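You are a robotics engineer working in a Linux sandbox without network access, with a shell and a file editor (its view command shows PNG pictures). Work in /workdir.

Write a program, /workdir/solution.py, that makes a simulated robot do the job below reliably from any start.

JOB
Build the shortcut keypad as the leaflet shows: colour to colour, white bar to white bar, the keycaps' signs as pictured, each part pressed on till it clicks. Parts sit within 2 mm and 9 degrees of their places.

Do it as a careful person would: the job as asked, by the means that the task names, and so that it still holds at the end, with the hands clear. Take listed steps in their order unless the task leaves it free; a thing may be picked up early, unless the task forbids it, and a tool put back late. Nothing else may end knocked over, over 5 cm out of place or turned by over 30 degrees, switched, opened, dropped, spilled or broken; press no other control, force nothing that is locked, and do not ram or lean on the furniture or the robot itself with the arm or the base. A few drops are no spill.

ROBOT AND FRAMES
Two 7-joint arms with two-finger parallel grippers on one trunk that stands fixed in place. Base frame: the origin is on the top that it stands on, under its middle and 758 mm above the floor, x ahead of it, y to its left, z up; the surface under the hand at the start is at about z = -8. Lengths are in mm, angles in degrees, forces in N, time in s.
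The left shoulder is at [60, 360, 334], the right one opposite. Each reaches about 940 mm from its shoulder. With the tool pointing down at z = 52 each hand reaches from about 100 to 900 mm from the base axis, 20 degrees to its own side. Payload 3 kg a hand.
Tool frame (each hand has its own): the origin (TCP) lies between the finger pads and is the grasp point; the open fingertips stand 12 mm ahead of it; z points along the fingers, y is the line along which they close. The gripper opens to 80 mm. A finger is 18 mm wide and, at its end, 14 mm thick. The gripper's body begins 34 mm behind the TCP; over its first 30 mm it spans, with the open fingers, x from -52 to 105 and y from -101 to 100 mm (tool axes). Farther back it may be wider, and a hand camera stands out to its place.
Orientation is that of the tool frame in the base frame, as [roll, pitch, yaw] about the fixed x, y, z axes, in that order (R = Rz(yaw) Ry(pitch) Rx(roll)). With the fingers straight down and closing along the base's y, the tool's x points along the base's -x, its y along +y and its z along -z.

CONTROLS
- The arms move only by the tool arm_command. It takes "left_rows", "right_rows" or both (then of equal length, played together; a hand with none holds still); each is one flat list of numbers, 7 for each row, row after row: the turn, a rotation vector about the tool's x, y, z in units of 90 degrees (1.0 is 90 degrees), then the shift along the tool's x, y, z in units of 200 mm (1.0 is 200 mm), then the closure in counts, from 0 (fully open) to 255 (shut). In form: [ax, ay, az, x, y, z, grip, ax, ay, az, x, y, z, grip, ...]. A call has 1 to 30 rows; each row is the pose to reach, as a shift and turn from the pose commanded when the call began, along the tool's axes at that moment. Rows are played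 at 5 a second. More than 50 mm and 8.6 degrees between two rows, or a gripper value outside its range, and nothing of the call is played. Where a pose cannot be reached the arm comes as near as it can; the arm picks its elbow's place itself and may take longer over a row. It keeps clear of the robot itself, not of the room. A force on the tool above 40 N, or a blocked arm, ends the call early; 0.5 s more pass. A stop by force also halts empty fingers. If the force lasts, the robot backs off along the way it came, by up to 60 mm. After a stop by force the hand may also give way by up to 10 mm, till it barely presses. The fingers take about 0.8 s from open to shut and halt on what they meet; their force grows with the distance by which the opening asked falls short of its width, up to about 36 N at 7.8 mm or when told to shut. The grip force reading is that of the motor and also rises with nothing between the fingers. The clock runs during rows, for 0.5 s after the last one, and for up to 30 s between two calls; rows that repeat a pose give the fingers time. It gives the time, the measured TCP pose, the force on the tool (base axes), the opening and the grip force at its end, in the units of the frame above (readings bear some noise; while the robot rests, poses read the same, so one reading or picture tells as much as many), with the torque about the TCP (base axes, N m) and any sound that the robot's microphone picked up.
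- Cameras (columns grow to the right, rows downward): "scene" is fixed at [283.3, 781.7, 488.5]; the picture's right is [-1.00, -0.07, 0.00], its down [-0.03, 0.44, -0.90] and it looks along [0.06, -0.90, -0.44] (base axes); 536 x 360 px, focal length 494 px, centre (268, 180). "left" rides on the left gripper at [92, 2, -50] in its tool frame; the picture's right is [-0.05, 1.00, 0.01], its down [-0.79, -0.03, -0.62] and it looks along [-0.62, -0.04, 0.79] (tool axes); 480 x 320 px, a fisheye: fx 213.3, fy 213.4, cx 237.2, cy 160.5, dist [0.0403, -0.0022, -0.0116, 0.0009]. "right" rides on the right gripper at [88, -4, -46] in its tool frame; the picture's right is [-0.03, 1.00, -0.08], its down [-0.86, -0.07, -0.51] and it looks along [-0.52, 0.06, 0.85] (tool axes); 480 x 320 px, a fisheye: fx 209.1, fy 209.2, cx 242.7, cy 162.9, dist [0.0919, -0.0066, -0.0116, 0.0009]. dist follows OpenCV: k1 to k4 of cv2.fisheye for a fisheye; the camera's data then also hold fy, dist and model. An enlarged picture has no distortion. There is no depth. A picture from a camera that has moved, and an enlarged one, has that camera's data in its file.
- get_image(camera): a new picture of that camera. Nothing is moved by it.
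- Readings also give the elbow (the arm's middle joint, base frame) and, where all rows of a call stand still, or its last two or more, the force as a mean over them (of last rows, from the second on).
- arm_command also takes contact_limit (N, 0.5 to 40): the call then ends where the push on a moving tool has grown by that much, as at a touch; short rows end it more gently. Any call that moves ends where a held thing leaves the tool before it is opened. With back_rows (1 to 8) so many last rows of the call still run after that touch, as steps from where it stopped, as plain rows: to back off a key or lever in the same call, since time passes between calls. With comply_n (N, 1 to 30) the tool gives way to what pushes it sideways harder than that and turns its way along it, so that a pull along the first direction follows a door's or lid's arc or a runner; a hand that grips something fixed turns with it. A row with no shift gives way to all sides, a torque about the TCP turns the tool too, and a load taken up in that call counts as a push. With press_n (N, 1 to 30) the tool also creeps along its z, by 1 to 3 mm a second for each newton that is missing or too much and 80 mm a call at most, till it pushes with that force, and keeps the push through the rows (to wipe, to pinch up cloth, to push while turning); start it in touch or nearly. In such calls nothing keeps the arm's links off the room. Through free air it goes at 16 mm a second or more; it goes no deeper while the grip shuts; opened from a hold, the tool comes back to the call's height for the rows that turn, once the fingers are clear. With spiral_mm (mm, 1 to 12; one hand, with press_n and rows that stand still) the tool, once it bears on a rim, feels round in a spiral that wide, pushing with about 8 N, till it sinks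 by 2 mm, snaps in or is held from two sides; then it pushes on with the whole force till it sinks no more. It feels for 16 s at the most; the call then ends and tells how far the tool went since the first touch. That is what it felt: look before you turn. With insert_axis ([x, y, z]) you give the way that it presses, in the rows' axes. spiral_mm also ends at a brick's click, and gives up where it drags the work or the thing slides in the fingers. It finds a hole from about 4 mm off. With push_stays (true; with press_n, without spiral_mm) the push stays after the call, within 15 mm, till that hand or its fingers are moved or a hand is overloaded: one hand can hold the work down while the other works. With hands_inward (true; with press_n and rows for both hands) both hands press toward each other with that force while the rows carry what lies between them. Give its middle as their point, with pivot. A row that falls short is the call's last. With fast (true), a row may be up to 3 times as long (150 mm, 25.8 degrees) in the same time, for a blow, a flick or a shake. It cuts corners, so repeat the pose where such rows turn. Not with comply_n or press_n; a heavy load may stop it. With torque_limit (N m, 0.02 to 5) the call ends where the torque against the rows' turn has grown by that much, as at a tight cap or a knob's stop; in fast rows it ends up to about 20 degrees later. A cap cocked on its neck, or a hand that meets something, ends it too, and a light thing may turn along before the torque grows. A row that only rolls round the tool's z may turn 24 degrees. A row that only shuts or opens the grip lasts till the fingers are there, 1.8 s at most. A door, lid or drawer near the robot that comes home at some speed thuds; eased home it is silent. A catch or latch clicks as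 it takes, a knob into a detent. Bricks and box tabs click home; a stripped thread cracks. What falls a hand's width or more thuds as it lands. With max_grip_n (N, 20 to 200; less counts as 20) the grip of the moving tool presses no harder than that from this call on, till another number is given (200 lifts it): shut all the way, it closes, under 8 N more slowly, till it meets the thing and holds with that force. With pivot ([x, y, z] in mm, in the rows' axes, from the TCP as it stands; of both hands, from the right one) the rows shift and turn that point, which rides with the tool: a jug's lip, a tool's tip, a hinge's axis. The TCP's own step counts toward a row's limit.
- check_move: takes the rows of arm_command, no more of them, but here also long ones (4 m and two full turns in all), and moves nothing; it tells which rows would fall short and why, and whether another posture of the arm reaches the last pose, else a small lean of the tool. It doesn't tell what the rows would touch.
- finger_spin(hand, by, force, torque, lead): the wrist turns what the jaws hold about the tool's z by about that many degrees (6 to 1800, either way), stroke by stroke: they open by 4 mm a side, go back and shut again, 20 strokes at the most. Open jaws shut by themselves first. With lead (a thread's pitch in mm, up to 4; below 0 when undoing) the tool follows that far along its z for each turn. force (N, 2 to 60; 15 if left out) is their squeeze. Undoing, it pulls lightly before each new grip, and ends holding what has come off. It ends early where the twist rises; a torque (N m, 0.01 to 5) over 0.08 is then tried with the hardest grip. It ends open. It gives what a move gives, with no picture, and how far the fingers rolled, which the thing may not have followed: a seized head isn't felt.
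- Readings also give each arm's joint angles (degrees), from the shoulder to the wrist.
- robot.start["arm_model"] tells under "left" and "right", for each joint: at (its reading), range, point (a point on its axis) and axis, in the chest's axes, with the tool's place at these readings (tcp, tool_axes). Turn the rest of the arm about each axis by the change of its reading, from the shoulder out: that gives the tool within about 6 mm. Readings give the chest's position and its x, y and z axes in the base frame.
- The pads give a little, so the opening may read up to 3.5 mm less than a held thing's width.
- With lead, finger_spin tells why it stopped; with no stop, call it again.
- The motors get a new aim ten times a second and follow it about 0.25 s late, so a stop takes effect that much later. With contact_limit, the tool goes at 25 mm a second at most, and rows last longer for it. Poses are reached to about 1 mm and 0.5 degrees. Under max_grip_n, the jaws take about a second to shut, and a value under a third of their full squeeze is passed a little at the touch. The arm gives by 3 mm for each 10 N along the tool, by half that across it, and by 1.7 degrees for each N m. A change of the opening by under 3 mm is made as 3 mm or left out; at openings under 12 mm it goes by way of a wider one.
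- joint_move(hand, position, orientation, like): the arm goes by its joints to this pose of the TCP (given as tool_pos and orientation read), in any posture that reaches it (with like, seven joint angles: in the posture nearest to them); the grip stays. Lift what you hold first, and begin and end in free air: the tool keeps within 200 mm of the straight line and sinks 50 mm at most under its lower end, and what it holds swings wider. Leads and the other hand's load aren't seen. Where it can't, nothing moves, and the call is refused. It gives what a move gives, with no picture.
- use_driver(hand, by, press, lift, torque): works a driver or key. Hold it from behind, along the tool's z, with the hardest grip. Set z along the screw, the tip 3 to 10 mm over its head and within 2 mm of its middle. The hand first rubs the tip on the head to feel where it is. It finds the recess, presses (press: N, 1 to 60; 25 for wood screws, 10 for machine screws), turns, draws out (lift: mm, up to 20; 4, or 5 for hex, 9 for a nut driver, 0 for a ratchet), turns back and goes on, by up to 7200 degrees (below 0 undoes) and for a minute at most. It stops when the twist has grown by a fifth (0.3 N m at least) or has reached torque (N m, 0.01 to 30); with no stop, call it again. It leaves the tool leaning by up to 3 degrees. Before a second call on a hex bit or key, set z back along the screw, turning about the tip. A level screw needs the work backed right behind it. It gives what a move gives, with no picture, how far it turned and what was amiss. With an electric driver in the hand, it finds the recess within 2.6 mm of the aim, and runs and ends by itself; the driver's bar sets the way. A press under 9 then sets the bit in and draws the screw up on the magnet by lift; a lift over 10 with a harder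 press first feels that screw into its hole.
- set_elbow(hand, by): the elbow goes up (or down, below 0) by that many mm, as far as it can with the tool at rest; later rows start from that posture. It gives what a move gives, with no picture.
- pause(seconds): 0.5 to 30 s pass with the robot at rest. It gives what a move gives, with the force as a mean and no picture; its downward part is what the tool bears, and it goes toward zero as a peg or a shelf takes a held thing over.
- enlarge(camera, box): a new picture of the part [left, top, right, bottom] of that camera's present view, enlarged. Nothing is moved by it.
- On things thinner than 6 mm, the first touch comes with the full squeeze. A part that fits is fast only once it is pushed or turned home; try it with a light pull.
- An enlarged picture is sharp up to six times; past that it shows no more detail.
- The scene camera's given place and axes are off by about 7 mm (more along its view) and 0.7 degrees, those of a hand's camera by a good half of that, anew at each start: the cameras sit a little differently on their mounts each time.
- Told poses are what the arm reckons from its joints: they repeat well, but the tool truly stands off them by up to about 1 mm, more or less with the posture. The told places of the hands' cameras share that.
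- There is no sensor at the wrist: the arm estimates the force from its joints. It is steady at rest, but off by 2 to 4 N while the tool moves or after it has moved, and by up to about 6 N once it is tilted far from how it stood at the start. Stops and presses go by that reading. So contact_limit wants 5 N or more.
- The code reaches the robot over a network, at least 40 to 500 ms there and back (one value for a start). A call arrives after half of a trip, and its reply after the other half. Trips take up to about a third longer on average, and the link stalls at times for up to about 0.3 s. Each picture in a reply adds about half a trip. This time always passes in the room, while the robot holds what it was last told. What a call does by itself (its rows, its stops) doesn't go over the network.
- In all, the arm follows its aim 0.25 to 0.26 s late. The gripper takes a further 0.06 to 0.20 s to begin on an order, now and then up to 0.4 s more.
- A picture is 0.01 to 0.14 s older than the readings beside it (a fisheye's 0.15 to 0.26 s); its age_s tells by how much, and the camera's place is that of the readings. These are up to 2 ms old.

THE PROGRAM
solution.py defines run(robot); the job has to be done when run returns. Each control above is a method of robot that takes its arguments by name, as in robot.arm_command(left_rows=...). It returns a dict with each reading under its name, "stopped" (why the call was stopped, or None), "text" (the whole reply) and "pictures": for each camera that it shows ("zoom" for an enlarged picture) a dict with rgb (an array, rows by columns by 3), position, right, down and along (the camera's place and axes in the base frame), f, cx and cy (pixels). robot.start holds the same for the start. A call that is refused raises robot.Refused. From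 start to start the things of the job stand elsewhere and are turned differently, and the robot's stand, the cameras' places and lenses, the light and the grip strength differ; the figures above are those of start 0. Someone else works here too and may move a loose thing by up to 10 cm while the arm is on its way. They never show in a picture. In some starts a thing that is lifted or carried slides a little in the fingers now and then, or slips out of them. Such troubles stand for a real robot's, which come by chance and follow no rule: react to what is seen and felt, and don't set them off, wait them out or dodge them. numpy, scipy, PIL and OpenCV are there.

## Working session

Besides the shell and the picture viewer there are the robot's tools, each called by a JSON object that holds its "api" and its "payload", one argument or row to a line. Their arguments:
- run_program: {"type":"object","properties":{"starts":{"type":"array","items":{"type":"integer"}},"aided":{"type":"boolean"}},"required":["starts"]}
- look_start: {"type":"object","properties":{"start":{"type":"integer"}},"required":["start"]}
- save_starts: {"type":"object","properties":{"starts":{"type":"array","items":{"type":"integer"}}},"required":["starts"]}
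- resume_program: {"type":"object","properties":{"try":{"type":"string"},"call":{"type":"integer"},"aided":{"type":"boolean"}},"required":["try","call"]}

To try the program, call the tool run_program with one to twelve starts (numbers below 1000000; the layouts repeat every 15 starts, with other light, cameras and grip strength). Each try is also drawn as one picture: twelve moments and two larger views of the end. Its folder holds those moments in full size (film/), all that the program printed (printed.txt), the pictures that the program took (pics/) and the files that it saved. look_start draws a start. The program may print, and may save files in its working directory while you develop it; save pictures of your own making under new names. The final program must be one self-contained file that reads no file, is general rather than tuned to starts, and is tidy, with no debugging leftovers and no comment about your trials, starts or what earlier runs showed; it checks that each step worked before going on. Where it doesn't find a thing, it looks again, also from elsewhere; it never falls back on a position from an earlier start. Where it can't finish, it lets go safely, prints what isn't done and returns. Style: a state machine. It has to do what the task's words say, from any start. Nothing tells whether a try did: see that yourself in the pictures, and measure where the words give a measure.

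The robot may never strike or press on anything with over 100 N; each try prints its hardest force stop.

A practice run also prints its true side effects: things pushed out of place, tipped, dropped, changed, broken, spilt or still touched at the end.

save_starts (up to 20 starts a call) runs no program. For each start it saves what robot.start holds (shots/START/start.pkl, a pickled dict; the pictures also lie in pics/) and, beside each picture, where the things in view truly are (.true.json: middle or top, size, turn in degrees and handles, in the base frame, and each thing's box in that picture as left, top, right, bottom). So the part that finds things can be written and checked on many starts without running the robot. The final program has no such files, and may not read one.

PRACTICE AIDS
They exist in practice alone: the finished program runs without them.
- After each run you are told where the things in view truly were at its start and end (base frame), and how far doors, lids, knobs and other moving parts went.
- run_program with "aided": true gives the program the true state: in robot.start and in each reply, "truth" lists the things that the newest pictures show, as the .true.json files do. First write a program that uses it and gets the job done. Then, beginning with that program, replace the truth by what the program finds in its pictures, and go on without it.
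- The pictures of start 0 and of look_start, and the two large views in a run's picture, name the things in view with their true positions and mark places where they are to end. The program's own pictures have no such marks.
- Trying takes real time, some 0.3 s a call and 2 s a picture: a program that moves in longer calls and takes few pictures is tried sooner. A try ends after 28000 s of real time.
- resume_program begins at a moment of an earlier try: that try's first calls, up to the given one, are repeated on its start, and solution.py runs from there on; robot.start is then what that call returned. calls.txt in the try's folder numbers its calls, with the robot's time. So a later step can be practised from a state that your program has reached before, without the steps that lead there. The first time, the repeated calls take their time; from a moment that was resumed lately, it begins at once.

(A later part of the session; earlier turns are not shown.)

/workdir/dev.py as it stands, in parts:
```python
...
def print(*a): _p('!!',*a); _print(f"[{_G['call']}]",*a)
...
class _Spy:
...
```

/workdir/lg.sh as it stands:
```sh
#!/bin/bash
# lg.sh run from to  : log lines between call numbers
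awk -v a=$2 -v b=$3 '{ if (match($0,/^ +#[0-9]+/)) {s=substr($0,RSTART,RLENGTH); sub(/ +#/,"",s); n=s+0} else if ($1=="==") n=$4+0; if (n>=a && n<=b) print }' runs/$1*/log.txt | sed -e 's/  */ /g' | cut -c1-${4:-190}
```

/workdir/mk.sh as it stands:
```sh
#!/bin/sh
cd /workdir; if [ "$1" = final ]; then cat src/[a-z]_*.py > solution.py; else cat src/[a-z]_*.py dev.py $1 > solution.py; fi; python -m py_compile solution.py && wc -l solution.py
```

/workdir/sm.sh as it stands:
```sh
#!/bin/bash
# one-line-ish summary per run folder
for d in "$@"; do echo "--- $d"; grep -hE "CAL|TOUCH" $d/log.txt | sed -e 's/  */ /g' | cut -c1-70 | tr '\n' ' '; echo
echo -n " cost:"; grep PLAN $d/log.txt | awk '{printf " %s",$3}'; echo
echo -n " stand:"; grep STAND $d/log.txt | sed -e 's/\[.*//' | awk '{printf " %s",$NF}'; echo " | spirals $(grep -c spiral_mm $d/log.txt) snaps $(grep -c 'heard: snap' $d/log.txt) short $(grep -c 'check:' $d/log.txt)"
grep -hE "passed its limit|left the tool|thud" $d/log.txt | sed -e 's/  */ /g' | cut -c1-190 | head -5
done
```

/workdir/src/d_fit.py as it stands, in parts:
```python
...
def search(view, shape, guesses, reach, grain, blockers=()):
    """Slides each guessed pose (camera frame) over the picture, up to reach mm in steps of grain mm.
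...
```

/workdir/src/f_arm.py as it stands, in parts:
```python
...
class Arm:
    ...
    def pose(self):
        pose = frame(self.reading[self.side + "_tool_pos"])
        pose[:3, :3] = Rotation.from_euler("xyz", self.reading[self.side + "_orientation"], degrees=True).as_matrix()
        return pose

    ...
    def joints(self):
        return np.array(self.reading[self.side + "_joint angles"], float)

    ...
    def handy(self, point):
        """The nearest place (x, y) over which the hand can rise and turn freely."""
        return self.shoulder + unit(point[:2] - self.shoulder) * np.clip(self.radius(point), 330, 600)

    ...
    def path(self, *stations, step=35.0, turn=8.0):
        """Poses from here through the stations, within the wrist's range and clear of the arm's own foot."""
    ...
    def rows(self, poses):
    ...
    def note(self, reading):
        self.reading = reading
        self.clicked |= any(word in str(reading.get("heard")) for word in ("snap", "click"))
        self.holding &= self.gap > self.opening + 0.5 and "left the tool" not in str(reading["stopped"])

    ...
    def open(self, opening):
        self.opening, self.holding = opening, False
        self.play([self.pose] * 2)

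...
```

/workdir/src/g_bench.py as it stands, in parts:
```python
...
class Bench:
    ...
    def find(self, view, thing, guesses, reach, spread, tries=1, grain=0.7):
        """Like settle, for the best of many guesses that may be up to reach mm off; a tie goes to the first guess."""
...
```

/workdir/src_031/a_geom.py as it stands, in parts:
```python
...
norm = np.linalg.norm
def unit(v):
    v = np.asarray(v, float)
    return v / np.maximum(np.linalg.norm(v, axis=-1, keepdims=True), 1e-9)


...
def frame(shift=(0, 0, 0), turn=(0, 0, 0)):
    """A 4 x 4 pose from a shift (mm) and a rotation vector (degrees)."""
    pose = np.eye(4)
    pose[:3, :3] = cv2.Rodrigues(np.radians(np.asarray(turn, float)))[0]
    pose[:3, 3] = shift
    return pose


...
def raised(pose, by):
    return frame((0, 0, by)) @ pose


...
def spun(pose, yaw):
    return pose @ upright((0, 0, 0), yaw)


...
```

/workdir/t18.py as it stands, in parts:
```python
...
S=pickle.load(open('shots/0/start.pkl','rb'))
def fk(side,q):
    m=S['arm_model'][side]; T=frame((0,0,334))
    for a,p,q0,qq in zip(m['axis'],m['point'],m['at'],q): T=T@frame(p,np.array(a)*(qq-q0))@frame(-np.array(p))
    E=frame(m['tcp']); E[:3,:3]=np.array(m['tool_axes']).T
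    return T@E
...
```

```bash
cd /workdir && ./sm.sh runs/036*; ./lg.sh 036_start74 405 446 230
```

```text
--- runs/036_start45
 CAL 6 [ 2.06 -2.73 -6.53][ 0.7 -0. -0.2] 1.011107960834359 11.5559670  TOUCH 0.15 11.7  TOUCH -0.41 11.7  CAL 6 [ 4.68 -5.17 0.69][-0.1 0.1 -0.4] 1.010374526238374 11.70333238 
 cost: 0.0 0.0 0.0 0.3 0.3 0.0 0.8 5.8 2.8 0.0 0.0 0.0 0.0 0.9 0.0 0.0 0.0
 stand: 0.17 0.11 -0.15 1.29 -0.05 0.02 0.1 0.02 0.14 -0.09 0.23 0.22 0.68 1.15 0.08 0.16 1.47 0.18 | spirals 0 snaps 15 short 2
--- runs/036_start54
 CAL 6 [-3.52 -0.78 6.54][0.5 0.3 0.3] 1.0202046474059432 9.9615016852  TOUCH 0.34 10.31 
 cost: 1.3 0.1 0.0 0.0 0.6 3.3 5.4 16.0 3.1 0.1 0.5 0.0 0.4 0.5 0.0 0.0 0.0 0.6
 stand: 0.98 -0.15 0.97 -0.08 0.84 -0.07 -0.07 0.04 0.82 1.37 1.35 1.18 1.23 -0.08 1.08 -0.01 0.39 0.13 -0.16 0.32 0.28 0.25 -0.05 0.09 | spirals 0 snaps 15 short 10
--- runs/036_start61
 CAL 6 [ 1.35 -0.73 2.46][-0.1 0.3 -0. ] 0.9923322503815828 10.6506795  TOUCH -0.15 10.5  TOUCH 0.94 10.5  CAL 6 [ 2.56 -1.88 3.42][ 0.3 -0.3 0.2] 0.9948795165465736 10.4976996 
 cost: 11.7 0.0 0.0 0.3 1.7 0.0 3.1 0.3 0.0 0.1 0.0 0.0 0.7 0.0 0.1 0.1 0.0 0.0 0.0
 stand: 0.09 -0.03 -0.13 -0.05 1.26 0.04 -0.06 0.02 0.14 0.17 0.18 1.45 0.12 0.11 0.23 0.12 0.16 | spirals 0 snaps 15 short 77
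 #644 28r [304.2, -237.9, 49.8] F [0.8, -1.6, 1.2] gap 18.6 ['stopped in row 22 (right hand): the held thing left the tool; the commanded pose is now the measured one'] [-13 8 23 171 -62 4 -
!! Setback in carry: stopped in row 22 (right hand): the held thing left the tool; the commanded pose is now the measured one
--- runs/036_start71
 CAL 6 [ 0.97 -0.51 -6.63][0.3 0. 0. ] 0.956484399255545 10.6426397737  TOUCH 0.74 11.39 
 cost: 7.2 0.0 0.0 3.2 3.2 0.3 0.0 0.8 6.4 2.7 0.0 0.1 0.1 0.0 0.1 0.1 0.0 0.0 0.0
 stand: 1.09 0.09 -0.08 1.0 -0.06 -0.19 1.26 -0.01 0.05 0.06 0.26 -0.0 0.07 1.31 0.18 0.15 0.11 0.16 0.07 | spirals 0 snaps 15 short 0
--- runs/036_start72
 CAL 6 [-0.14 5.68 -7.95][-0.1 -0. 0.1] 1.0023029751249244 17.50442479  TOUCH 1.1 18.6 
 cost: 0.0 0.0 1.8 0.3 0.0 0.2 3.5 0.0 0.0 0.0 0.0 0.2 0.2 0.4 0.7
 stand: 1.0 -0.06 0.23 1.24 -0.12 0.07 0.95 0.02 0.02 0.06 0.26 0.13 0.17 1.29 0.25 0.18 0.15 0.14 0.35 | spirals 0 snaps 15 short 0
--- runs/036_start74
 CAL 6 [-0.13 -2.65 5.47][ 0.2 -0.1 0.1] 1.0155390042530168 15.4083742  TOUCH -0.1 15.3 
 cost: 3.3 0.0 0.0 1.2 2.5 0.0 0.4 1.5 0.0 0.0
 stand: -0.21 -0.13 0.07 0.13 -0.04 -0.09 -0.12 0.25 | spirals 0 snaps 9 short 59
 #406 3r [183.6, 86.7, 40.1] F [0.9, 0.8, 0.6] gap 23.5 
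 #407 3r [182.9, 86.1, 40.7] F [1.1, 0.0, -0.5] gap 23.5 
 #408 3r [183.4, 86.5, 40.4] F [0.9, 0.5, 0.1] gap 23.5 
 CENTRE 0.25 [183.24 86.48 34.79] calls 3 first [0.26 0.12] left [0.16 0.02]
== insert call 408 t=624 real=458 left yellow keycap
 #409 8r [183.9, 86.0, 34.8] F [0.8, 2.5, 8.7] gap 23.5 ['heard: snap'] 
== press call 409 t=627 real=461 left yellow keycap
 #410 4r [183.8, 86.5, 35.1] F [1.7, 1.1, -6.2] gap 23.1 
 #411 2r [184.0, 86.2, 34.8] F [0.5, 0.2, 0.0] gap 30.3 
 #412 4r [183.8, 86.3, 61.4] F [-0.2, -0.3, -2.0] gap 30.3 
== check call 412 t=632 real=465 left yellow keycap
 find v118 case q=0.97 [184.77 118.6 15.34][ 0. -0. -92.3] d [-0.75 -0.66 0.03][ 0. -0. 1.1] 
 settle v119 yellow keycap q=1.00 [183.52 86.94 22.32][ -0. -0. -91.7] d [0.2 0.04 0.09][ 0. -0. 0.6] hue 0.00
 settle v119 yellow keycap q=1.00 [183.52 86.95 22.33][ -0. -0. -91.7] d [ 0.2 0.03 -0.7 ][ 0. -0. 0.6] hue 0.00
 settle v119 yellow keycap q=1.00 [183.51 86.95 22.33][ -0. -0. -91.7] d [ 0.19 0.03 -1.5 ][ 0. -0. 0.6] hue 0.00
 settle v119 yellow keycap q=1.00 [183.51 86.96 22.34][ -0. -0. -91.7] d [ 0.19 0.03 -2.29][ 0. -0. 0.6] hue 0.00
 settle v119 yellow keycap q=0.16 [183.02 86.49 25.37][ 0. 0. -92.] d [ 0.67 -0.44 -0.06][0. 0. 0.3] hue 0.02
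 STAND yellow keycap 0.25 [0.2 0.04 0.09][ 0. -0. 0.6]
== approach call 414 t=632 real=467 left green keycap
 PLAN cost 0.0 left yaw 0 rest None grasp -37/0 twist -25 radius 520 hand 30 fingers [32.85 11.43]
 #417 14r [205.6, -160.2, 101.9] F [-0.4, 1.4, -1.2] gap 33.0 [ 48 23 26 128 -20 32 -51]
 #418 joint_move [ 68 21 6 129 -5 30 -61] [123.0, 181.9, 600.1] 
 find_standing v120 green keycap q=1.00 [ 243.88 -126.56 18.96][ -0. -0. -102.] d [-0.03 -0.49 0.52][ 0. 0. -0.2] hue 0.15
 #421 6r [244.0, -126.2, 52.1] F [-0.9, -1.8, -0.7] gap 33.0 [ 63 26 6 132 -6 22 -66]
 find_standing v121 green keycap q=1.00 [ 243.44 -126.99 18.96][ -0. -0. -102.2] d [ 0.52 -0.34 0. ][ 0. 0. -0.2] hue 0.13
== grip call 422 t=644 real=473 left green keycap
 #424 3r [243.5, -127.1, 52.0] F [0.2, 0.7, -1.1] gap 33.0 
 CENTRE 0.6 [ 243.44 -126.99 32.18] calls 1 first [0.56 0.79] left [ 0.06 -0.11]
 #425 10r {'contact_limit': 8} [243.6, -127.6, 32.4] F [-0.4, 1.1, 0.7] gap 33.0 
 #426 2r [243.6, -127.5, 32.3] F [-0.6, 0.8, 0.3] gap 23.1 
 #427 4r [244.0, -127.3, 60.5] F [-0.1, 0.3, -0.3] gap 23.1 
== carry call 427 t=653 real=478 left green keycap
 #429 11r [184.7, 117.6, 52.9] F [-0.1, -0.6, -1.4] gap 23.1 [ 34 5 16 174 -44 2 -36]
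 find v122 case q=0.91 [184.7 118.56 15.07][ 0. -0. -92.4] d [ 0.04 -0.07 -0.24][ 0. 0. -0.] 
 find_held v123 green keycap q=0.63 [184.99 117.93 39.8 ][ 0.2 -0.2 -92.4] d [-0.05 0.35 0.46][-0.1 -0.3 0.2] hue 0.00
== align call 431 t=657 real=483 left green keycap
 #432 4r [184.5, 118.4, 40.8] F [-0.8, 1.0, 0.9] gap 23.1 
 find v124 case q=0.87 [184.81 118.68 15.2 ][ 0. -0. -92.4] d [-0.12 0.1 -0.1 ][ 0. -0. -0.] 
 find_held v125 green keycap q=0.61 [185.08 118.89 27.7 ][ -0.9 -0.1 -91.6] d [-0.42 0.29 0.37][-0.7 -0.6 0.8] hue 0.00
 CENTRE 0.25 [184.58 118.63 35.59] calls 0 first [-0.08 -0.23] left [-0.08 -0.23]
== insert call 434 t=660 real=487 left green keycap
 #435 8r [184.4, 118.4, 36.0] F [-1.7, -2.5, 9.8] gap 23.1 
== press call 435 t=665 real=490 left green keycap
 #436 4r [184.3, 118.3, 34.9] F [-0.4, -1.0, 17.4] gap 23.1 ['heard: snap'] 
 #437 6r [184.9, 118.8, 36.4] F [-0.9, 0.6, -4.7] gap 22.8 
 #438 2r [185.2, 118.7, 36.9] F [-0.6, 0.5, 0.7] gap 33.0 
 #439 3r [184.3, 118.9, 53.4] F [-1.0, 0.1, -2.4] gap 33.0 
 #440 2r [185.8, 118.6, 55.1] F [-0.2, -0.2, -1.0] gap 33.0 
!! Setback in press: the arm fell short of its pose
== recover call 440 t=673 real=497 left green keycap
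 #441 2r [185.3, 118.5, 55.0] F [0.2, -0.2, -0.7] gap 33.0 
 #442 2r [185.3, 118.5, 55.0] F [0.3, -0.2, -0.7] gap 33.0 
!! Setback in recover: the arm fell short of its pose
== recover call 442 t=676 real=498 left green keycap
 #443 2r [185.3, 118.5, 55.0] F [0.2, -0.2, -0.8] gap 33.0 
 #444 2r [185.3, 118.5, 55.0] F [0.2, -0.1, -0.7] gap 33.0 
!! Setback in recover: the arm fell short of its pose
== recover call 444 t=678 real=499 left green keycap
 #445 2r [185.3, 118.5, 55.0] F [0.2, -0.2, -0.7] gap 33.0 
 #446 2r [185.3, 118.5, 55.0] F [0.4, -0.1, -0.7] gap 33.0 
!! Setback in recover: the arm fell short of its pose
== recover call 446 t=680 real=500 left green keycap
```

```bash
cd /workdir && ./lg.sh 036_start74 222 246 230; echo; ./lg.sh 036_start54 350 390 230
```

```text
 #222 set_elbow [164 18 -86 167 57 21 -73] [-15.8, 252.1, 633.1] 
 #223 joint_move [ 33 -3 30 172 4 11 -36] [85.2, 295.0, 653.1] 
 #224 joint_move [ 57 -2 4 172 -2 11 -32] [93.0, 299.0, 653.0] 
 #227 23r [187.1, -63.2, 91.4] F [1.1, 1.3, -0.6] gap 24.1 [ 46 12 20 153 -36 4 -153]
 find_standing v76 red switch q=0.96 [ 200.27 -108.78 18.96][ 0. 0. 106.] d [ 0.25 -0.06 -1.03][-0. 0. 0.1] hue 0.02
 #230 5r [200.0, -109.2, 52.1] F [0.2, 1.5, -1.3] gap 24.1 [ 55 24 11 142 -43 4 -147]
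 find_standing v77 red switch q=0.99 [ 200.27 -108.64 18.96][ 0. 0. 106.1] d [ 0.13 -0.03 0. ][0. 0. 0.1] hue 0.00
== grip call 231 t=341 real=254 left red switch
 #233 3r [201.0, -110.0, 52.8] F [0.3, 1.4, -1.0] gap 24.1 
 CENTRE 0.6 [ 200.63 -109.9 39.07] calls 1 first [-0.63 0.7 ] left [ 0.37 -0.1 ]
 #234 10r {'contact_limit': 8} [201.6, -110.5, 38.7] F [-0.3, -0.1, 2.2] gap 24.1 
 #235 2r [200.9, -109.8, 39.0] F [-0.1, -0.1, 0.7] gap 14.3 
 #236 3r [201.5, -110.1, 59.8] F [0.4, -0.4, -1.2] gap 14.3 
== carry call 236 t=350 real=259 left red switch
 #238 23r [195.3, 153.9, 60.5] F [1.7, -2.6, -0.2] gap 14.3 [123 -4 -72 174 -37 20 -7]
 find v78 case q=0.96 [185.89 121.86 15.22][ 0. -0. -93.7] d [ 0.03 -6.63 -0.08][0. 0. 1.] 
 find_held v79 red switch q=0.97 [195.5 152.56 41.09][ -0.4 -0.4 -94.6] d [-0.1 -0.6 0.73][-0.2 -0.4 0.4] hue 0.02
== align call 240 t=356 real=266 left red switch
 #241 5r [192.7, 154.2, 60.4] F [-0.6, -0.7, -1.1] gap 14.3 
!! Setback in align: the arm fell short of its pose
== recover call 241 t=359 real=267 left red switch
 #242 2r [192.9, 154.3, 60.4] F [-0.6, -0.7, -1.1] gap 14.3 
== set_down call 242 t=360 real=268 left red switch
 #244 11r [207.9, -91.6, 46.3] F [-0.4, -0.3, 0.9] gap 14.3 [111 30 -35 132 22 37 -36]
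 #245 set_elbow [ 87 25 -13 133 2 34 -21] [89.9, 155.0, 586.9] 
 #246 9r {'contact_limit': 8} [207.2, -92.1, 39.4] F [0.0, -0.9, 0.0] gap 14.3 [ 87 26 -13 133 2 34 -21]

 #350 3r [225.7, 278.0, 30.8] F [2.3, 0.3, -0.7] gap 14.4 
 CENTRE 0.25 [226.27 277.87 24.34] calls 3 first [-0.07 0.63] left [-0.57 0.13]
== insert call 350 t=465 real=364 right orange switch
 #351 7r [226.3, 278.1, 25.7] F [1.2, -0.1, 2.1] gap 14.4 
== press call 351 t=468 real=366 right orange switch
 #352 4r [226.0, 277.9, 25.6] F [0.8, -0.1, 5.5] gap 14.2 
 #353 4r [226.2, 278.0, 25.6] F [-0.1, -3.6, 10.2] gap 14.2 
 #354 4r [226.2, 278.0, 25.5] F [0.4, -3.4, 13.8] gap 14.2 
 #355 4r [226.2, 278.0, 25.4] F [-0.6, -7.2, 20.7] gap 14.2 
 #356 3r [226.2, 278.0, 25.4] F [-0.9, -8.4, 22.9] gap 14.2 
 #357 8r [226.1, 278.0, 25.6] F [1.7, 0.6, 7.2] gap 14.2 
 #358 3r [225.9, 277.8, 25.6] F [1.5, 1.3, 5.5] gap 14.2 
 #359 3r [225.7, 277.7, 25.5] F [1.2, 1.6, 1.6] gap 14.2 
 #360 2r [225.7, 277.7, 25.4] F [0.6, 1.1, 0.9] gap 24.2 
 #361 4r [225.8, 277.1, 55.6] F [1.3, 0.8, -1.0] gap 24.2 
== check call 361 t=483 real=378 right orange switch
 find v89 case q=0.99 [250.39 243.78 10.11][ -0. 0. -145.9] d [ 0.6 -0.18 -0.2 ][-0. -0. 0.2] 
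 settle v90 orange switch q=0.93 [226.75 277.95 6.62][ -0. 0. -146.2] d [ 0.45 -0.04 1.43][-0. -0. -0.2] hue 0.00
 settle v90 orange switch q=0.93 [226.75 277.94 6.63][ -0. 0. -146.2] d [ 0.46 -0.04 0.64][-0. -0. -0.2] hue 0.00
 settle v90 orange switch q=0.93 [226.74 277.94 6.65][ -0. 0. -146.2] d [ 0.47 -0.04 -0.14][-0. -0. -0.2] hue 0.00
 settle v90 orange switch q=0.63 [227.46 278.41 6.77][ -0. 0. -146.2] d [-0.4 -0.03 -0.82][-0. -0. -0.3] hue 0.00
 settle v90 orange switch q=0.62 [228.26 278.94 6.82][ -0. 0. -146.3] d [-1.35 -0.02 -1.57][-0. -0. -0.3] hue 0.02
 settle v90 orange switch q=0.63 [228.49 279.1 6.84][ -0. 0. -146.2] d [-1.63 -0.02 -2.35][-0. 0. -0.2] hue 0.01
 STAND orange switch 0.82 [ 0.45 -0.04 1.43][-0. -0. -0.2]
== push call 363 t=483 real=380 right orange switch
 #364 4r [224.6, 279.4, 49.2] F [0.4, 1.4, 0.9] gap 0.0 
 #365 2r [224.8, 279.1, 49.0] F [0.5, 1.3, 0.7] gap 0.0 
!! Setback in push: the arm fell short of its pose
== recover call 365 t=487 real=381 right orange switch
 #366 2r [224.7, 279.5, 55.0] F [1.7, 0.4, -0.4] gap 0.0 
== approach call 366 t=488 real=382 right orange switch
 PLAN cost 5.4 right yaw 0 rest None grasp 0/-12 twist 94 radius 659 hand 99 fingers [24.5 7.51]
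 check: right hand would fall short: row 1, 2, 3, 4, 5, 6, 7, 8, 9, 10, 11, 12, 13, 14, 15, 16, 17, 18, 19, 20, 21, 22, 23 (row 1: the arm would meet the robot's body; short by 3.0 mm and 8.0 degrees; no clea
 check: right hand would fall short: row 1, 2, 3, 4, 5, 6, 7, 8, 9, 10, 11, 12, 13, 14, 15, 16, 17, 18, 19, 20, 21, 22, 23 (row 1: the arm would meet the robot's body; short by 2.0 mm and 8.0 degrees; no clea
 check: right hand would fall short: row 1, 2, 3, 4, 5, 6, 7, 8, 9, 10, 11, 12, 13, 14, 15, 16, 17, 18, 19, 20, 21, 22, 23 (row 1: the arm would meet the robot's body; short by 2.0 mm and 8.0 degrees; another
 check: right hand would fall short: row 1, 2, 3, 4, 5, 6, 7, 8, 9, 10, 11, 12, 13, 14, 15, 16, 17, 18, 19, 20, 21, 22, 23, 24, 25 (row 1: the arm would meet the robot's body; short by 0.0 mm and 8.0 degrees;
 #372 30r [236.6, 138.9, 47.1] F [0.7, 1.5, 1.1] gap 24.0 [ 19 45 49 121 -39 46 -121]
 #373 8r [227.0, 277.1, 47.2] F [1.6, 0.2, -1.2] gap 24.0 [ 37 59 46 90 -37 59 -121]
 #374 set_elbow [ 67 46 8 92 2 52 -142] [163.2, -92.9, 492.1] 
 find_standing v91 orange switch q=0.96 [226.25 277.88 6.49][ -0. -0. -146.1] d [ 0.91 -0.27 0.48][ 0. 0. -0.1] hue 0.03
 #377 4r [224.8, 277.2, 46.6] F [1.5, 0.4, 1.5] gap 24.0 
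 find_standing v92 orange switch q=0.97 [226.51 278.18 6.62][ -0. -0. -146.] d [-0.39 -0.1 0.13][0. 0. 0.] hue 0.03
 find v93 case q=0.94 [249.99 243.77 10.35][ 0. 0. -145.9] d [ 0.34 -0.21 0.05][-0. 0. 0.1] 
 STAND orange switch 1.37 [ 0.14 -0.15 1.29][ 0. 0. -0.1]
== check call 379 t=503 real=393 right orange switch
 find v94 case q=0.92 [249.98 243.8 10.38][ 0. 0. -145.9] d [-0.01 -0.03 0.07][-0. 0. -0.] 
 settle v95 orange switch q=0.59 [228.16 279.29 6.5 ][ 0. -0. -146.2] d [-1.83 -0.12 1.15][ 0. -0. -0.3] hue 0.06
 settle v95 orange switch q=0.98 [226.42 278.13 6.54][ -0. 0. -146.] d [ 0.26 -0.13 0.39][-0. -0. -0.1] hue 0.03
 settle v95 orange switch q=0.98 [226.43 278.13 6.54][ -0. 0. -146.] d [ 0.25 -0.13 -0.41][-0. -0. -0.1] hue 0.03
 settle v95 orange switch q=0.64 [225.28 277.38 6.78][ 0. -0. -146.2] d [ 1.62 -0.15 -0.97][ 0. -0. -0.3] hue 0.03
 settle v95 orange switch q=0.61 [224.33 276.75 6.85][ 0. -0. -146.2] d [ 2.77 -0.17 -1.7 ][ 0. 0. -0.3] hue 0.04
 settle v95 orange switch q=0.36 [226.04 277.89 8.92][ -0. -0. -146.3] d [ 0.71 -0.15 -0.43][ 0. -0. -0.4] hue 0.02
 STAND orange switch 1.35 [ 0.26 -0.13 1.19][-0. -0. -0.1]
== push call 381 t=503 real=394 right orange switch
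 #382 4r [227.3, 276.0, 44.3] F [0.9, 0.7, 0.8] gap 0.0 
 #383 2r [227.3, 276.0, 44.2] F [0.9, 0.6, 0.7] gap 0.0 
!! Setback in push: the arm fell short of its pose
== recover call 383 t=508 real=395 right orange switch
 #384 2r [226.9, 275.6, 55.1] F [1.9, 1.5, 0.9] gap 0.0 
== approach call 384 t=509 real=397 right orange switch
 PLAN cost 16.0 right yaw 0 rest None grasp -0/0 twist 4 radius 660 hand 99 fingers [19.5 0.13]
 check: right hand would fall short: row 9, 10, 11, 12 (row 9: the arm would meet the other arm; short by 5.0 mm and 7.0 degrees; no clear posture reaches the last pose from here; it does with the tool turned
 #388 15r [212.4, 299.4, 97.4] F [1.0, 1.0, -0.8] gap 19.0 [ 82 40 -6 97 5 44 -50]
 find_standing v96 orange switch q=0.83 [227.09 278.2 6.96][ -0. -0. -146.1] d [-0.33 0.18 0.26][ 0. 0. -0.2] hue 0.00
```

```bash
cd /workdir && sed -n '436,444p' runs/036_start74/calls.txt | cut -c1-420; grep -h "check:" runs/036_start74/log.txt | sed -e 's/row [0-9, ]* (/(/' | cut -c1-220 | head -20; python - <<'E'
import pickle
s=pickle.load(open('shots/0/start.pkl','rb'))
m=s['arm_model']
for side in m:
    print(side); 
    for k,v in m[side].items(): print(' ',k,v)
E
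cat t18.py
```

```text
436 666.6 s arm_command
437 668.7 s arm_command
438 670.7 s arm_command
439 672.0 s arm_command
440 673.2 s arm_command
441 674.3 s arm_command
442 675.5 s arm_command
443 676.6 s arm_command
444 677.7 s arm_command
      check: left hand would fall short: (row 17: joint 1, 4 at its end (1 is at the shoulder); short by 12.0 mm and 6.0 degrees; another posture of the arm reaches the last pose)
      check: left hand would fall short: (row 26: joint 1, 4 at its end (1 is at the shoulder); short by 11.0 mm and 0.0 degrees; another posture of the arm reaches the last pose)
      check: left hand would fall short: (row 26: joint 1, 4 at its end (1 is at the shoulder); short by 10.0 mm and 0.0 degrees; another posture of the arm reaches the last pose)
      check: left hand would fall short: (row 26: joint 1, 4 at its end (1 is at the shoulder); short by 10.0 mm and 0.0 degrees; another posture of the arm reaches the last pose)
      check: left hand would fall short: (row 16: joint 1, 4 at its end (1 is at the shoulder); short by 16.0 mm and 8.0 degrees; another posture of the arm reaches the last pose)
      check: left hand would fall short: (row 26: joint 1, 4 at its end (1 is at the shoulder); short by 31.0 mm and 0.0 degrees; another posture of the arm reaches the last pose)
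      check: left hand would fall short: (row 26: joint 1, 4 at its end (1 is at the shoulder); short by 30.0 mm and 0.0 degrees; another posture of the arm reaches the last pose)
      check: left hand would fall short: (row 26: joint 1, 4 at its end (1 is at the shoulder); short by 28.0 mm and 0.0 degrees; another posture of the arm reaches the last pose)
      check: left hand would fall short: (row 1: joint 4 at its end (1 is at the shoulder); short by 18.0 mm and 8.0 degrees; another posture of the ar
      check: left hand would fall short: (row 1: joint 4 at its end (1 is at the shoulder); short by 21.0 mm and 8.0 degrees; another posture of the ar
      check: left hand would fall short: (row 1: the arm would meet the robot's body; short by 15.0 mm and 8.0 degrees; another posture of the arm reac
      check: left hand would fall short: (row 1: the arm would meet the robot's body; short by 19.0 mm and 8.0 degrees; another posture of the arm reac
      check: left hand would fall short: (row 1: joint 4 at its end (1 is at the shoulder); short by 22.0 mm and 8.0 degrees; another posture of the ar
      check: left hand would fall short: (row 1: the arm would meet the robot's body; short by 15.0 mm and 8.0 degrees; another posture of the arm reac
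      check: left hand would fall short: (row 1: joint 4 at its end (1 is at the shoulder); short by 19.0 mm and 8.0 degrees; another posture of the ar
      check: left hand would fall short: (row 1: joint 4 at its end (1 is at the shoulder); short by 22.0 mm and 8.0 degrees; another posture of the ar
      check: left hand would fall short: (row 1: the arm would meet the robot's body; short by 16.0 mm and 8.0 degrees; another posture of the arm reac
      check: left hand would fall short: (row 1: the arm would meet the robot's body; short by 20.0 mm and 8.0 degrees; another posture of the arm reac
      check: left hand would fall short: (row 1: joint 4 at its end (1 is at the shoulder); short by 23.0 mm and 8.0 degrees; another posture of the ar
      check: left hand would fall short: (row 1: the arm would meet the robot's body; short by 16.0 mm and 8.0 degrees; another posture of the arm reac
left
  at [17.16, 0.82, 4.94, 116.57, -0.09, 62.62, 22.17]
  range [[-164.0, 164.0], [-99.0, 99.0], [-164.0, 164.0], [6.0, 174.0], [-164.0, 164.0], [-33.0, 179.0], [-209.0, 119.0]]
  point [[60.0, 360.0, 0.0], [60.0, 360.0, 0.0], [64.3, 358.7, 316.0], [140.7, 327.6, 314.8], [491.8, 184.9, 211.5], [491.8, 184.9, 211.5], [573.3, 151.8, 104.5]]
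  axis [[0.0, 0.0, -1.0], [0.2951, 0.9555, 0.0], [-0.0136, 0.0042, -0.9999], [0.3763, 0.9265, -0.0012], [-0.8225, 0.3346, 0.4598], [0.377, 0.9262, 0.0002], [-0.0001, -0.0002, 1.0]]
  slides [False, False, False, False, False, False, False]
  tcp [573.3, 151.8, 4.5]
  tool_axes [[-1.0, -0.0005, -0.0001], [-0.0005, 1.0, 0.0002], [0.0001, 0.0002, -1.0]]
right
  at [-0.39, -25.25, 2.39, 153.85, 1.3, 51.36, 0.88]
  range [[-164.0, 164.0], [-99.0, 99.0], [-164.0, 164.0], [6.0, 174.0], [-164.0, 164.0], [-33.0, 179.0], [-209.0, 119.0]]
  point [[60.0, -360.0, 0.0], [60.0, -360.0, 0.0], [-74.8, -359.1, 285.8], [-0.2, -356.2, 321.0], [351.2, -348.4, 145.8], [351.2, -348.4, 145.8], [439.2, -346.9, 38.8]]
  axis [[0.0, 0.0, 1.0], [0.0068, 1.0, 0.0], [-0.4265, 0.0029, 0.9045], [-0.0309, 0.9994, -0.0178], [0.7812, 0.0131, -0.6241], [-0.0168, 0.9999, -0.0001], [0.0004, -0.0001, -1.0]]
  slides [False, False, False, False, False, False, False]
  tcp [439.3, -346.9, -61.2]
  tool_axes [[-1.0, -0.0014, -0.0004], [-0.0014, 1.0, -0.0001], [0.0004, -0.0001, -1.0]]
exec(open('rp.py').read())
S=pickle.load(open('shots/0/start.pkl','rb'))
def fk(side,q):
    m=S['arm_model'][side]; T=frame((0,0,334))
    for a,p,q0,qq in zip(m['axis'],m['point'],m['at'],q): T=T@frame(p,np.array(a)*(qq-q0))@frame(-np.array(p))
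    E=frame(m['tcp']); E[:3,:3]=np.array(m['tool_axes']).T
    return T@E
def err(side,q,T):
    P=fk(side,q); return np.r_[(T-P)[:3,3],3*turn_of(T@inv(P))]
def ik(side,q,T):
    q=np.array(q,float)
    for _ in range(30):
        e=err(side,q,T)
        if norm(e)<.01: break
        J=np.array([(e-err(side,q+1e-3*s,T))/1e-3 for s in np.eye(7)]).T
        d=J.T@np.linalg.solve(J@J.T+.01*np.eye(6),e); q+=d*min(1,10/abs(d).max())
    return q
if __name__=='__main__':
  for side,q in(('right',[116.8,-63.7,-103.7,161.5,-81.1,64.2,69.6]),('left',[154.5,22.5,-74.7,173.7,55.3,19.6,-82.7]),('right',[75.5,-25.8,-32.9,149.3,-16.8,53.9,34.7])):
   for step in(25,45,180):
    qq=np.array(q); T=fk(side,qq); m=S['arm_model'][side]; sh=np.array(m['point'][0][:2])
    print(side,step,T[:3,3])
    for k in range(8):
        ch=np.zeros(7); ch[0]=m['axis'][0][2]*bearing(apply(T,(0,0,-207))[:2]-sh)-qq[0]; ch[2]=-qq[2]
        if abs(ch).max()<20: break
        q2=ik(side,qq+ch*min(1,step/abs(ch).max()),T)
        dev=np.array([-err(side,qq+(q2-qq)*t,T) for t in np.linspace(0,1,11)])
        print('  ',q2.round(0),dev[5][:3].round(1),(dev[5][3:]/3).round(1)); qq=q2
```

```bash
cd /workdir && ./lg.sh 036_start74 196 222 230
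```

```text
 #197 6r [182.8, -78.6, 51.8] F [2.2, -0.2, 0.8] gap 24.1 [ 74 19 1 145 0 16 20]
 find_standing v69 green switch q=0.99 [182.67 -79.33 18.96][ 0. 0. -53.6] d [ 0.61 -0.24 0. ][ 0. 0. -0.] hue 0.10
== grip call 198 t=285 real=216 left green switch
 #200 3r [181.8, -79.3, 52.3] F [1.1, -0.5, 0.3] gap 24.1 
 #201 3r [183.0, -79.2, 51.4] F [-0.2, 0.5, 0.2] gap 24.1 
 CENTRE 0.6 [182.67 -79.33 37.46] calls 2 first [0.13 0.73] left [0.33 0.13]
 #202 10r {'contact_limit': 8} [183.4, -79.4, 37.8] F [0.8, -1.2, 1.1] gap 24.1 
 #203 2r [183.3, -79.4, 37.9] F [0.7, -1.3, 1.1] gap 14.3 
 #204 3r [183.6, -79.6, 60.1] F [-1.0, 0.4, -1.5] gap 14.3 
== carry call 204 t=296 real=223 left green switch
 #206 9r [192.3, 120.9, 58.8] F [0.1, -0.9, -1.2] gap 14.3 [137 8 -58 172 60 8 -75]
 find v70 case q=0.98 [192.85 121.13 15.22][ 0. -0. -94.7] d [ 0.08 0.04 -0.08][ 0. 0. -0.] 
 find_held v71 green switch q=0.98 [192.57 122.16 40.33][ -0.1 -0.1 -94.5] d [-1.23 0.24 0.57][ 0.1 -0. -0.2] hue 0.02
== align call 208 t=301 real=228 left green switch
 #209 5r [193.0, 120.5, 34.5] F [-0.5, -0.8, 1.1] gap 14.3 
 find v72 case q=0.96 [192.76 121.28 15.19][ 0. -0. -94.7] d [-0.15 -0.1 -0.12][ 0. -0. -0.] 
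 find_held v73 green switch q=0.98 [193.2 121.42 16.23][ -0. -0.7 -94.8] d [-0.21 0.06 0.3 ][ 0.2 -0.5 0.1] hue 0.05
 #212 3r [192.7, 120.8, 35.3] F [-0.2, -2.3, -1.5] gap 14.3 
 CENTRE 0.25 [192.59 120.87 28.84] calls 1 first [ 0.41 -0.37] left [ 0.11 -0.07]
== insert call 212 t=307 real=233 left green switch
 #213 7r [192.3, 120.5, 29.8] F [-1.4, 0.2, 4.7] gap 14.3 
== press call 213 t=310 real=235 left green switch
 #214 4r [192.5, 120.5, 29.7] F [-1.6, 0.2, 10.0] gap 13.9 
 #215 4r [192.3, 120.4, 28.6] F [-2.6, 1.3, 19.4] gap 13.9 ['heard: snap'] 
 #216 7r [192.2, 120.5, 30.0] F [-0.1, 0.1, -4.6] gap 13.9 
 #217 2r [192.3, 120.3, 30.3] F [-0.8, 0.4, 0.4] gap 24.1 
 #218 4r [192.7, 120.2, 60.4] F [1.6, 1.0, -1.8] gap 24.1 
== check call 218 t=320 real=242 left green switch
 find v74 case q=0.99 [192.5 121.35 15.44][ 0. -0. -94.7] d [-0.05 -0.27 0.13][ 0. -0. 0.] 
 settle v75 green switch q=1.00 [192.37 121.21 10.33][ -0. -0. -94.9] d [ 0.15 -0.11 -0.08][ 0. -0. -0.2] hue 0.02
 settle v75 green switch q=1.00 [192.38 121.22 10.34][ -0. -0. -94.9] d [ 0.14 -0.11 -0.87][ 0. -0. -0.2] hue 0.02
 settle v75 green switch q=0.60 [192.27 120.01 10.5 ][ -0. 0. -94.6] d [ 1.35 -0.12 -1.51][-0. -0. 0.1] hue 0.02
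 settle v75 green switch q=0.54 [192.13 118.32 10.39][ 0. 0. -94.4] d [ 3.05 -0.12 -2.41][-0. 0. 0.3] hue 0.03
 settle v75 green switch q=0.55 [192.14 118.37 10.46][ -0. 0. -94.3] d [ 3. -0.12 -3.15][-0. 0. 0.4] hue 0.03
 settle v75 green switch q=0.42 [192.05 117.2 10.77][ -0. 0. -94.3] d [ 4.17 -0.11 -3.63][-0. 0. 0.4] hue 0.04
 STAND green switch 0.07 [ 0.15 -0.11 -0.08][ 0. -0. -0.2]
== approach call 220 t=320 real=244 left red switch
 PLAN cost 1.2 left yaw 0 rest None grasp 0/12 twist -136 radius 491 hand 82 fingers [24.43 11.86]
 #221 3r [208.6, 90.9, 83.3] F [-0.6, 0.3, -1.1] gap 24.1 
 #222 set_elbow [164 18 -86 167 57 21 -73] [-15.8, 252.1, 633.1] 
```

```bash
cd /workdir && cat > t20.py <<'E'
import re
src=open('t18.py').read().split("if __name__")[0]; exec(src)
for d in sorted(glob.glob('runs/036*')):
    side=None
    for l in open(d+'/log.txt'):
        if l.startswith('=='): side=l.split()[6]
        m=re.search(r'#(\d+).*\[ *(-?\d+(?: +-?\d+){6})\]',l)
        if m:
            q=np.array(m.group(2).split(),float)
            if q[3]>167:
                T=fk(side,q); sh=np.array(S['arm_model'][side]['point'][0][:2])
                print(d[-2:],side,m.group(1),q.astype(int),'r',round(norm(T[:2,3]-sh)),'z',round(T[2,3]),'lean out',round(np.degrees(T[:2,2]@unit(T[:2,3]-sh))))
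a=np.array([164,18,-86,167,57,21,-73.]);b=np.array([33,-3,30,172,4,11,-36.])
for t in np.linspace(0,1,6): print(fk('left',a+(b-a)*t)[:3,3])
E
python t20.py; grep -h "check:" runs/036_start61/log.txt | sed -e 's/row [0-9, ]* (/(/' -e 's/(row [0-9]*:/(/' -e 's/short by [0-9.]* mm and [0-9.]* degrees//' | cut -c1-120 | sort | uniq -c | sort -rn | head; sed -n '221,226p' runs/036_start74/calls.txt
```

```text
45 left 30 [  72  -24  -34  168  -24   34 -149] r 328 z 171 lean out 1
45 left 31 [  48  -21   -6  169   -3   32 -163] r 325 z 169 lean out 0
45 left 36 [ -12  -21   82  174   68   23 -156] r 261 z 83 lean out 0
45 left 37 [ -12  -22   83  174   68   23 -156] r 262 z 84 lean out 0
45 left 38 [ -12  -22   83  174   68   23 -156] r 262 z 84 lean out 0
45 left 53 [-24 -12  85 171  51  16  -4] r 291 z 81 lean out 0
45 left 54 [ 95  -6 -59 174 -28  11  49] r 287 z 80 lean out -1
45 left 55 [ 95  -6 -59 174 -28  11  49] r 287 z 80 lean out -1
45 left 61 [-12  -9  69 174  40  12  46] r 283 z 83 lean out 0
45 left 62 [-12  -9  69 174  40  12  47] r 283 z 83 lean out 0
45 left 76 [ 32  -3  20 169   6  15 -44] r 322 z 92 lean out -1
45 left 118 [ 76   6 -25 169  28   6   6] r 313 z 60 lean out 0
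45 left 137 [ 46  -3  -4 168   1  17  24] r 326 z 94 lean out -2
45 left 150 [ 73   5 -14 172  27   4  14] r 292 z 55 lean out 0
45 left 179 [ 82   5 -23 173  45   3 -93] r 277 z 55 lean out 0
45 left 214 [  94    5  -38  174   53    4 -104] r 263 z 55 lean out 0
45 left 243 [ 23  -4  18 168   5  15 -71] r 336 z 102 lean out 1
45 left 257 [ 111    5  -37  174   59    4 -182] r 257 z 55 lean out 0
45 left 277 [  29   -5   30  170   11   14 -150] r 322 z 98 lean out 1
45 left 278 [  48   -4    9  170    4   14 -145] r 321 z 95 lean out 0
45 left 291 [155  23 -75 174  56  20 -85] r 238 z 56 lean out -7
45 left 342 [ 160   41  -74  174   80   36 -103] r 220 z 55 lean out -6
45 left 361 [ 161   21 -100  170   28   24  -74] r 297 z 98 lean out -4
45 left 362 [ 25  -7  21 170 -21  23 -42] r 299 z 97 lean out -5
45 left 378 [ 57   6  -3 173  10   1 -25] r 292 z 50 lean out 0
45 left 404 [ 64   6  -7 174  37   1 -50] r 271 z 48 lean out -1
45 left 421 [ 57  -3 -12 168  -4  15 -21] r 333 z 97 lean out 0
45 left 435 [ 73   6 -16 173  57   2 -71] r 264 z 51 lean out 0
45 left 453 [ 24  -4  18 169   8  15 -36] r 326 z 97 lean out 0
45 left 468 [ 81   6  -7 174  60   1 -56] r 252 z 48 lean out 0
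45 left 486 [ 34  -5  24 170  10  15 -22] r 320 z 97 lean out 0
45 left 502 [151  23 -71 174  60  19 -88] r 233 z 52 lean out -7
45 left 522 [162  21 -96 169  24  22 -65] r 308 z 98 lean out -3
45 left 523 [ 25  -6  25 169 -28  23 -30] r 304 z 96 lean out -4
45 right 563 [ 50  -6  15 171   6  15 -74] r 315 z 99 lean out 0
45 right 566 [ 47   7   4 171 -15   2 -69] r 302 z 50 lean out 0
45 left 664 [ 42   5  13 172 -24   4 -29] r 293 z 55 lean out -1
45 left 698 [ 50  -9  13 169   6  20 -51] r 328 z 118 lean out 0
61 right 37 [ 24 -24  25 168  18  35  69] r 328 z 178 lean out 0
61 right 38 [ 37 -23  10 168   7  34  76] r 331 z 183 lean out 1
61 right 55 [   9   -7   40  174   22   12 -133] r 294 z 90 lean out 0
61 right 56 [   9   -7   40  174   22   12 -132] r 294 z 90 lean out 0
61 right 61 [  28  -17   10  169    7   27 -172] r 331 z 153 lean out 1
61 right 138 [ -16  -10   38  174   23   15 -143] r 295 z 99 lean out 0
61 right 139 [  47  -10  -40  174  -25   15 -112] r 294 z 98 lean out 0
61 right 140 [  47  -10  -40  174  -25   15 -112] r 294 z 98 lean out 0
61 right 179 [ -3   8  -2 172  16   1 -12] r 290 z 43 lean out -1
61 right 188 [ 40   6   0 170   3   4  18] r 312 z 55 lean out 0
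61 right 203 [ 20  -4 -18 169  -3  15 -12] r 327 z 97 lean out 0
61 right 206 [ 13   7  -3 173  33   0 -39] r 281 z 47 lean out 0
61 right 213 [ 63   5 -12 174  26   2   4] r 279 z 52 lean out -1
61 right 405 [ 40   6  -4 172  12   3   4] r 294 z 50 lean out -1
61 right 422 [  28   -5  -29  170   -8   15 -123] r 319 z 96 lean out 0
61 right 423 [   5   -4   -3  170   -1   14 -128] r 321 z 95 lean out 0
61 right 447 [  0   5  20 174 -47   2  47] r 268 z 53 lean out 0
61 right 468 [-46   8  14 170 -48   3 -46] r 289 z 48 lean out 0
61 right 496 [ -36  -23   73  174   60   26 -138] r 269 z 97 lean out -1
61 right 497 [ -36  -23   73  174   60   26 -138] r 269 z 97 lean out -1
61 right 498 [ -36  -23   73  174   60   26 -138] r 269 z 97 lean out -1
61 right 499 [ -36  -23   73  174   60   26 -138] r 269 z 97 lean out -1
61 right 502 [-124  -10  148  168   62    6 -153] r 291 z 50 lean out 1
61 right 529 [ 16  -3  25 168   3  15  55] r 332 z 96 lean out 0
61 right 530 [ 39  -3   1 168  -2  15  59] r 333 z 97 lean out 0
61 right 543 [  49    6   -1  174   19    1 -133] r 279 z 47 lean out -1
61 right 559 [108  24 -95 168  60  27 -65] r 306 z 98 lean out 0
61 right 560 [ 129   10 -124  171   30   16  -45] r 311 z 100 lean out 1
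61 right 561 [-14  -7  12 173   5  14 -29] r 304 z 97 lean out 0
61 right 564 [-94 -27 112 168  88  25 -89] r 266 z 48 lean out 0
61 right 599 [ 12  -3  22 168   4  14 -24] r 336 z 98 lean out 1
61 right 602 [-11  -6   6 171   5  27   3] r 271 z 86 lean out -12
61 right 605 [-78 -45 103 170  81  52 -42] r 225 z 47 lean out -12
61 right 644 [-13   8  23 171 -62   4 -63] r 268 z 48 lean out 0
61 right 664 [ -16  -16   64  174   49   19 -114] r 281 z 97 lean out 0
61 right 665 [ -16  -16   64  174   49   19 -114] r 281 z 97 lean out 0
61 right 666 [ 82 -16 -64 174 -49  19 -50] r 281 z 97 lean out 0
61 right 667 [ 82 -16 -64 174 -48  19 -50] r 281 z 97 lean out 0
61 right 670 [ 41  -3  -9 168  -2  14 -80] r 336 z 99 lean out 1
61 right 673 [ -26  -31   82  172   70   33 -127] r 275 z 97 lean out 0
61 right 674 [ -21  -22   73  173   59   25 -120] r 278 z 99 lean out 0
61 right 675 [ -19  -21   71  174   56   24 -118] r 272 z 97 lean out -1
61 right 676 [ -19  -21   71  174   56   24 -118] r 272 z 97 lean out -1
61 right 679 [-101  -11  142  169   69    7 -141] r 274 z 47 lean out 0
61 right 688 [-62 -19 119 168  82  17  -6] r 269 z 48 lean out 0
61 right 707 [ 11  -3  25 169   3  14  50] r 326 z 93 lean out 0
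61 right 708 [ 32  -3   3 169  -2  14  54] r 327 z 94 lean out 0
61 right 715 [-27   7  -1 172   7   1  -6] r 297 z 48 lean out 0
74 left 32 [  66  -19  -11  168   -7   31 -164] r 331 z 164 lean out 0
74 left 37 [   7  -19   72  174   57   22 -152] r 272 z 93 lean out 0
74 left 38 [   7  -19   72  174   57   22 -152] r 272 z 93 lean out 0
74 left 39 [   7  -19   72  174   57   22 -152] r 272 z 93 lean out 0
74 left 54 [  6 -20  74 174  60  23  -8] r 269 z 92 lean out 0
74 left 55 [  6 -20  74 174  60  23  -8] r 269 z 92 lean out 0
74 left 56 [  6 -20  74 174  60  23  -8] r 269 z 92 lean out 0
74 left 61 [ 17 -63  75 174  72  65  40] r 263 z 148 lean out 0
74 left 62 [ 18 -60  74 174  70  62  40] r 263 z 147 lean out -1
74 left 63 [ 18 -60  74 174  70  62  40] r 263 z 147 lean out -1
74 left 76 [ 16  -7  58 168  21  17 -66] r 329 z 100 lean out 0
74 left 77 [ 58  -4  12 168   4  16 -54] r 333 z 101 lean out 0
74 left 132 [   8    6   35  171  -39    6 -103] r 291 z 57 lean out -1
74 left 156 [  40   -4   16  169    4   15 -133] r 327 z 98 lean out 0
74 left 173 [109   6 -36 171  30   5  38] r 299 z 59 lean out 0
74 left 191 [ 74  -4 -11 168  -4  16  63] r 333 z 101 lean out 0
74 left 206 [137   8 -58 172  60   8 -75] r 270 z 58 lean out 0
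74 left 223 [ 33  -3  30 172   4  11 -36] r 306 z 84 lean out 0
74 left 224 [ 57  -2   4 172  -2  11 -32] r 304 z 80 lean out -1
74 left 238 [123  -4 -72 174 -37  20  -7] r 245 z 61 lean out -10
74 left 262 [163  18 -83 174  45  22 -59] r 238 z 59 lean out -10
74 left 280 [163  19 -86 172  40  24 -57] r 255 z 67 lean out -10
74 left 281 [ 48  -2   9 174 -21  19 -17] r 252 z 64 lean out -10
74 left 294 [115   4 -30 174  40   3 -48] r 276 z 58 lean out 0
74 left 309 [ 89   0 -18 173  -6   7 -16] r 299 z 72 lean out 0
74 left 324 [158   8 -68 174  66   9 -68] r 250 z 58 lean out -1
74 left 343 [ -1 -39 101 170  89  38 -79] r 264 z 62 lean out 0
74 left 344 [ -1 -39 101 170  88  38 -79] r 263 z 62 lean out 0
74 left 367 [  8 -72 104 172  89  73 -72] r 220 z 60 lean out -10
74 left 386 [ 17 -12  54 169  10  30 -32] r 287 z 101 lean out -11
74 left 387 [ 55  -8  10 169  -9  30 -19] r 288 z 102 lean out -11
74 left 400 [ 55   6   6 172 -12   2  18] r 298 z 52 lean out 0
74 left 429 [ 34   5  16 174 -44   2 -36] r 269 z 52 lean out 0
[206.92  86.03  84.44]
[197.36 116.83  51.5 ]
[182.47 123.91  39.68]
[176.89 113.21  46.46]
[186.64  98.22  64.68]
[207.97  91.66  83.68]
     45       check: left hand would fall short: ( the arm is stretched; ; another posture of the arm reaches the last pose)
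     10       check: left hand would fall short: ( the arm is stretched; ; no clear posture reaches the last pose from here; it 
      6       check: right hand would fall short: ( the arm would meet the robot's body; ; another posture of the arm
      5       check: left hand would fall short: ( the arm is stretched; ; no clear posture reaches the last pose from here)
      3       check: right hand would fall short: ( the arm would meet the robot's body; ; another posture of the arm reaches th
      3       check: right hand would fall short: ( the arm would meet the robot's body; ; another posture of the arm 
      2       check: right hand would fall short: ( joint 4 at its end (1 is at the shoulder); ; another posture of t
      2       check: left hand would fall short: ( the arm is stretched; ; another posture of the arm reaches the last 
      1       check: left hand would fall short: ( the arm is stretched; ; another posture of the arm reaches the la
221 322.7 s arm_command
222 324.0 s set_elbow
223 329.0 s joint_move
224 331.1 s joint_move
225 331.5 s check_move
226 332.0 s check_move
```

```bash
cd /workdir && cat x4.py; cat > x5.py <<'E'

def run(robot):
    robot=_Spy(robot)
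    for s in('left','right'): robot.start["pictures"][s]=robot.get_image(camera=s)["pictures"][s]
    import pickle
    if 'arm_model' not in robot.start: robot.start['arm_model']=_MODEL
    arm=Arm(robot,'left')
    def rep(t): print(t,arm.pose[:3,3],arm.joints.round(),arm.reading['left_elbow'])
    def chk():
        for name,g in (('up8',raised(arm.pose,8)),('up40',raised(arm.pose,40)),('down20',raised(arm.pose,-20)),('out',frame((*(arm.handy(arm.pose[:3,3])-arm.pose[:2,3]),0))@arm.pose),('spin+',spun(arm.pose,60)),('spin-',spun(arm.pose,-60))):
            t=robot.check_move(**arm.rows(arm.path(g)))['text']; print('   ',name,t[t.find('('):][:150] if 'short' in t else 'ok')
    rep('start'); chk()
    for by in(-10,-10,-20,300):
        try: r=robot.set_elbow(hand='left',by=by); arm.note(r); rep(by); print([l for l in r['text'].split('\n') if not l.startswith(('left','right','chest','clock'))])
        except robot.Refused as e: print('refused',e)
        chk()
E
python - <<'E'
import pickle
s=pickle.load(open('/workdir/shots/0/start.pkl','rb'))
open('/workdir/x5.py','a').write('_MODEL='+repr(s['arm_model'])+'\n')
E
./mk.sh x5.py
```

```text
def run(robot):
    side='right' if robot.start['right_tool_pos'][2]<500 else 'left'
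    robot.start["pictures"][side]=robot.get_image(camera=side)["pictures"][side]
    spy=_Spy(robot); arm=Arm(spy,side)
    def st(t): r=arm.reading; print(t,r['clock'],r[side+'_tool_pos'],r[side+'_orientation'],r[side+'_joint angles'],r[side+'_elbow'],r['stopped'] if 'stopped' in r else '')
    st('start'); p0=arm.pose
    out=arm.shoulder+unit(p0[:2,3]-arm.shoulder)*400
    up=tool_pose((*p0[:2,3],250),yaw_of(p0@DOWN)); high=tool_pose((*out,280),yaw_of(p0@DOWN))
    print(arm.reaches(up),arm.reaches(high))
    try: arm.go(high,slack=60)
    except Trouble as t: print(t)
    st('high')
    arm.note(robot.set_elbow(hand=side,by=300)); st('elbow')
    r=arm.reading; like=list(r[side+'_joint angles']); like[0]=float(bearing(out-arm.shoulder)*robot.start["arm_model"][side]["axis"][0][2]); like[2]=like[4]=0
    r=robot.joint_move(hand=side,position=r[side+'_tool_pos'],orientation=r[side+'_orientation'],like=like); arm.note(r); st('joint'); print(r['text'][:300])
    arm.go(raised(p0,20)); st('back')
1816 solution.py
```

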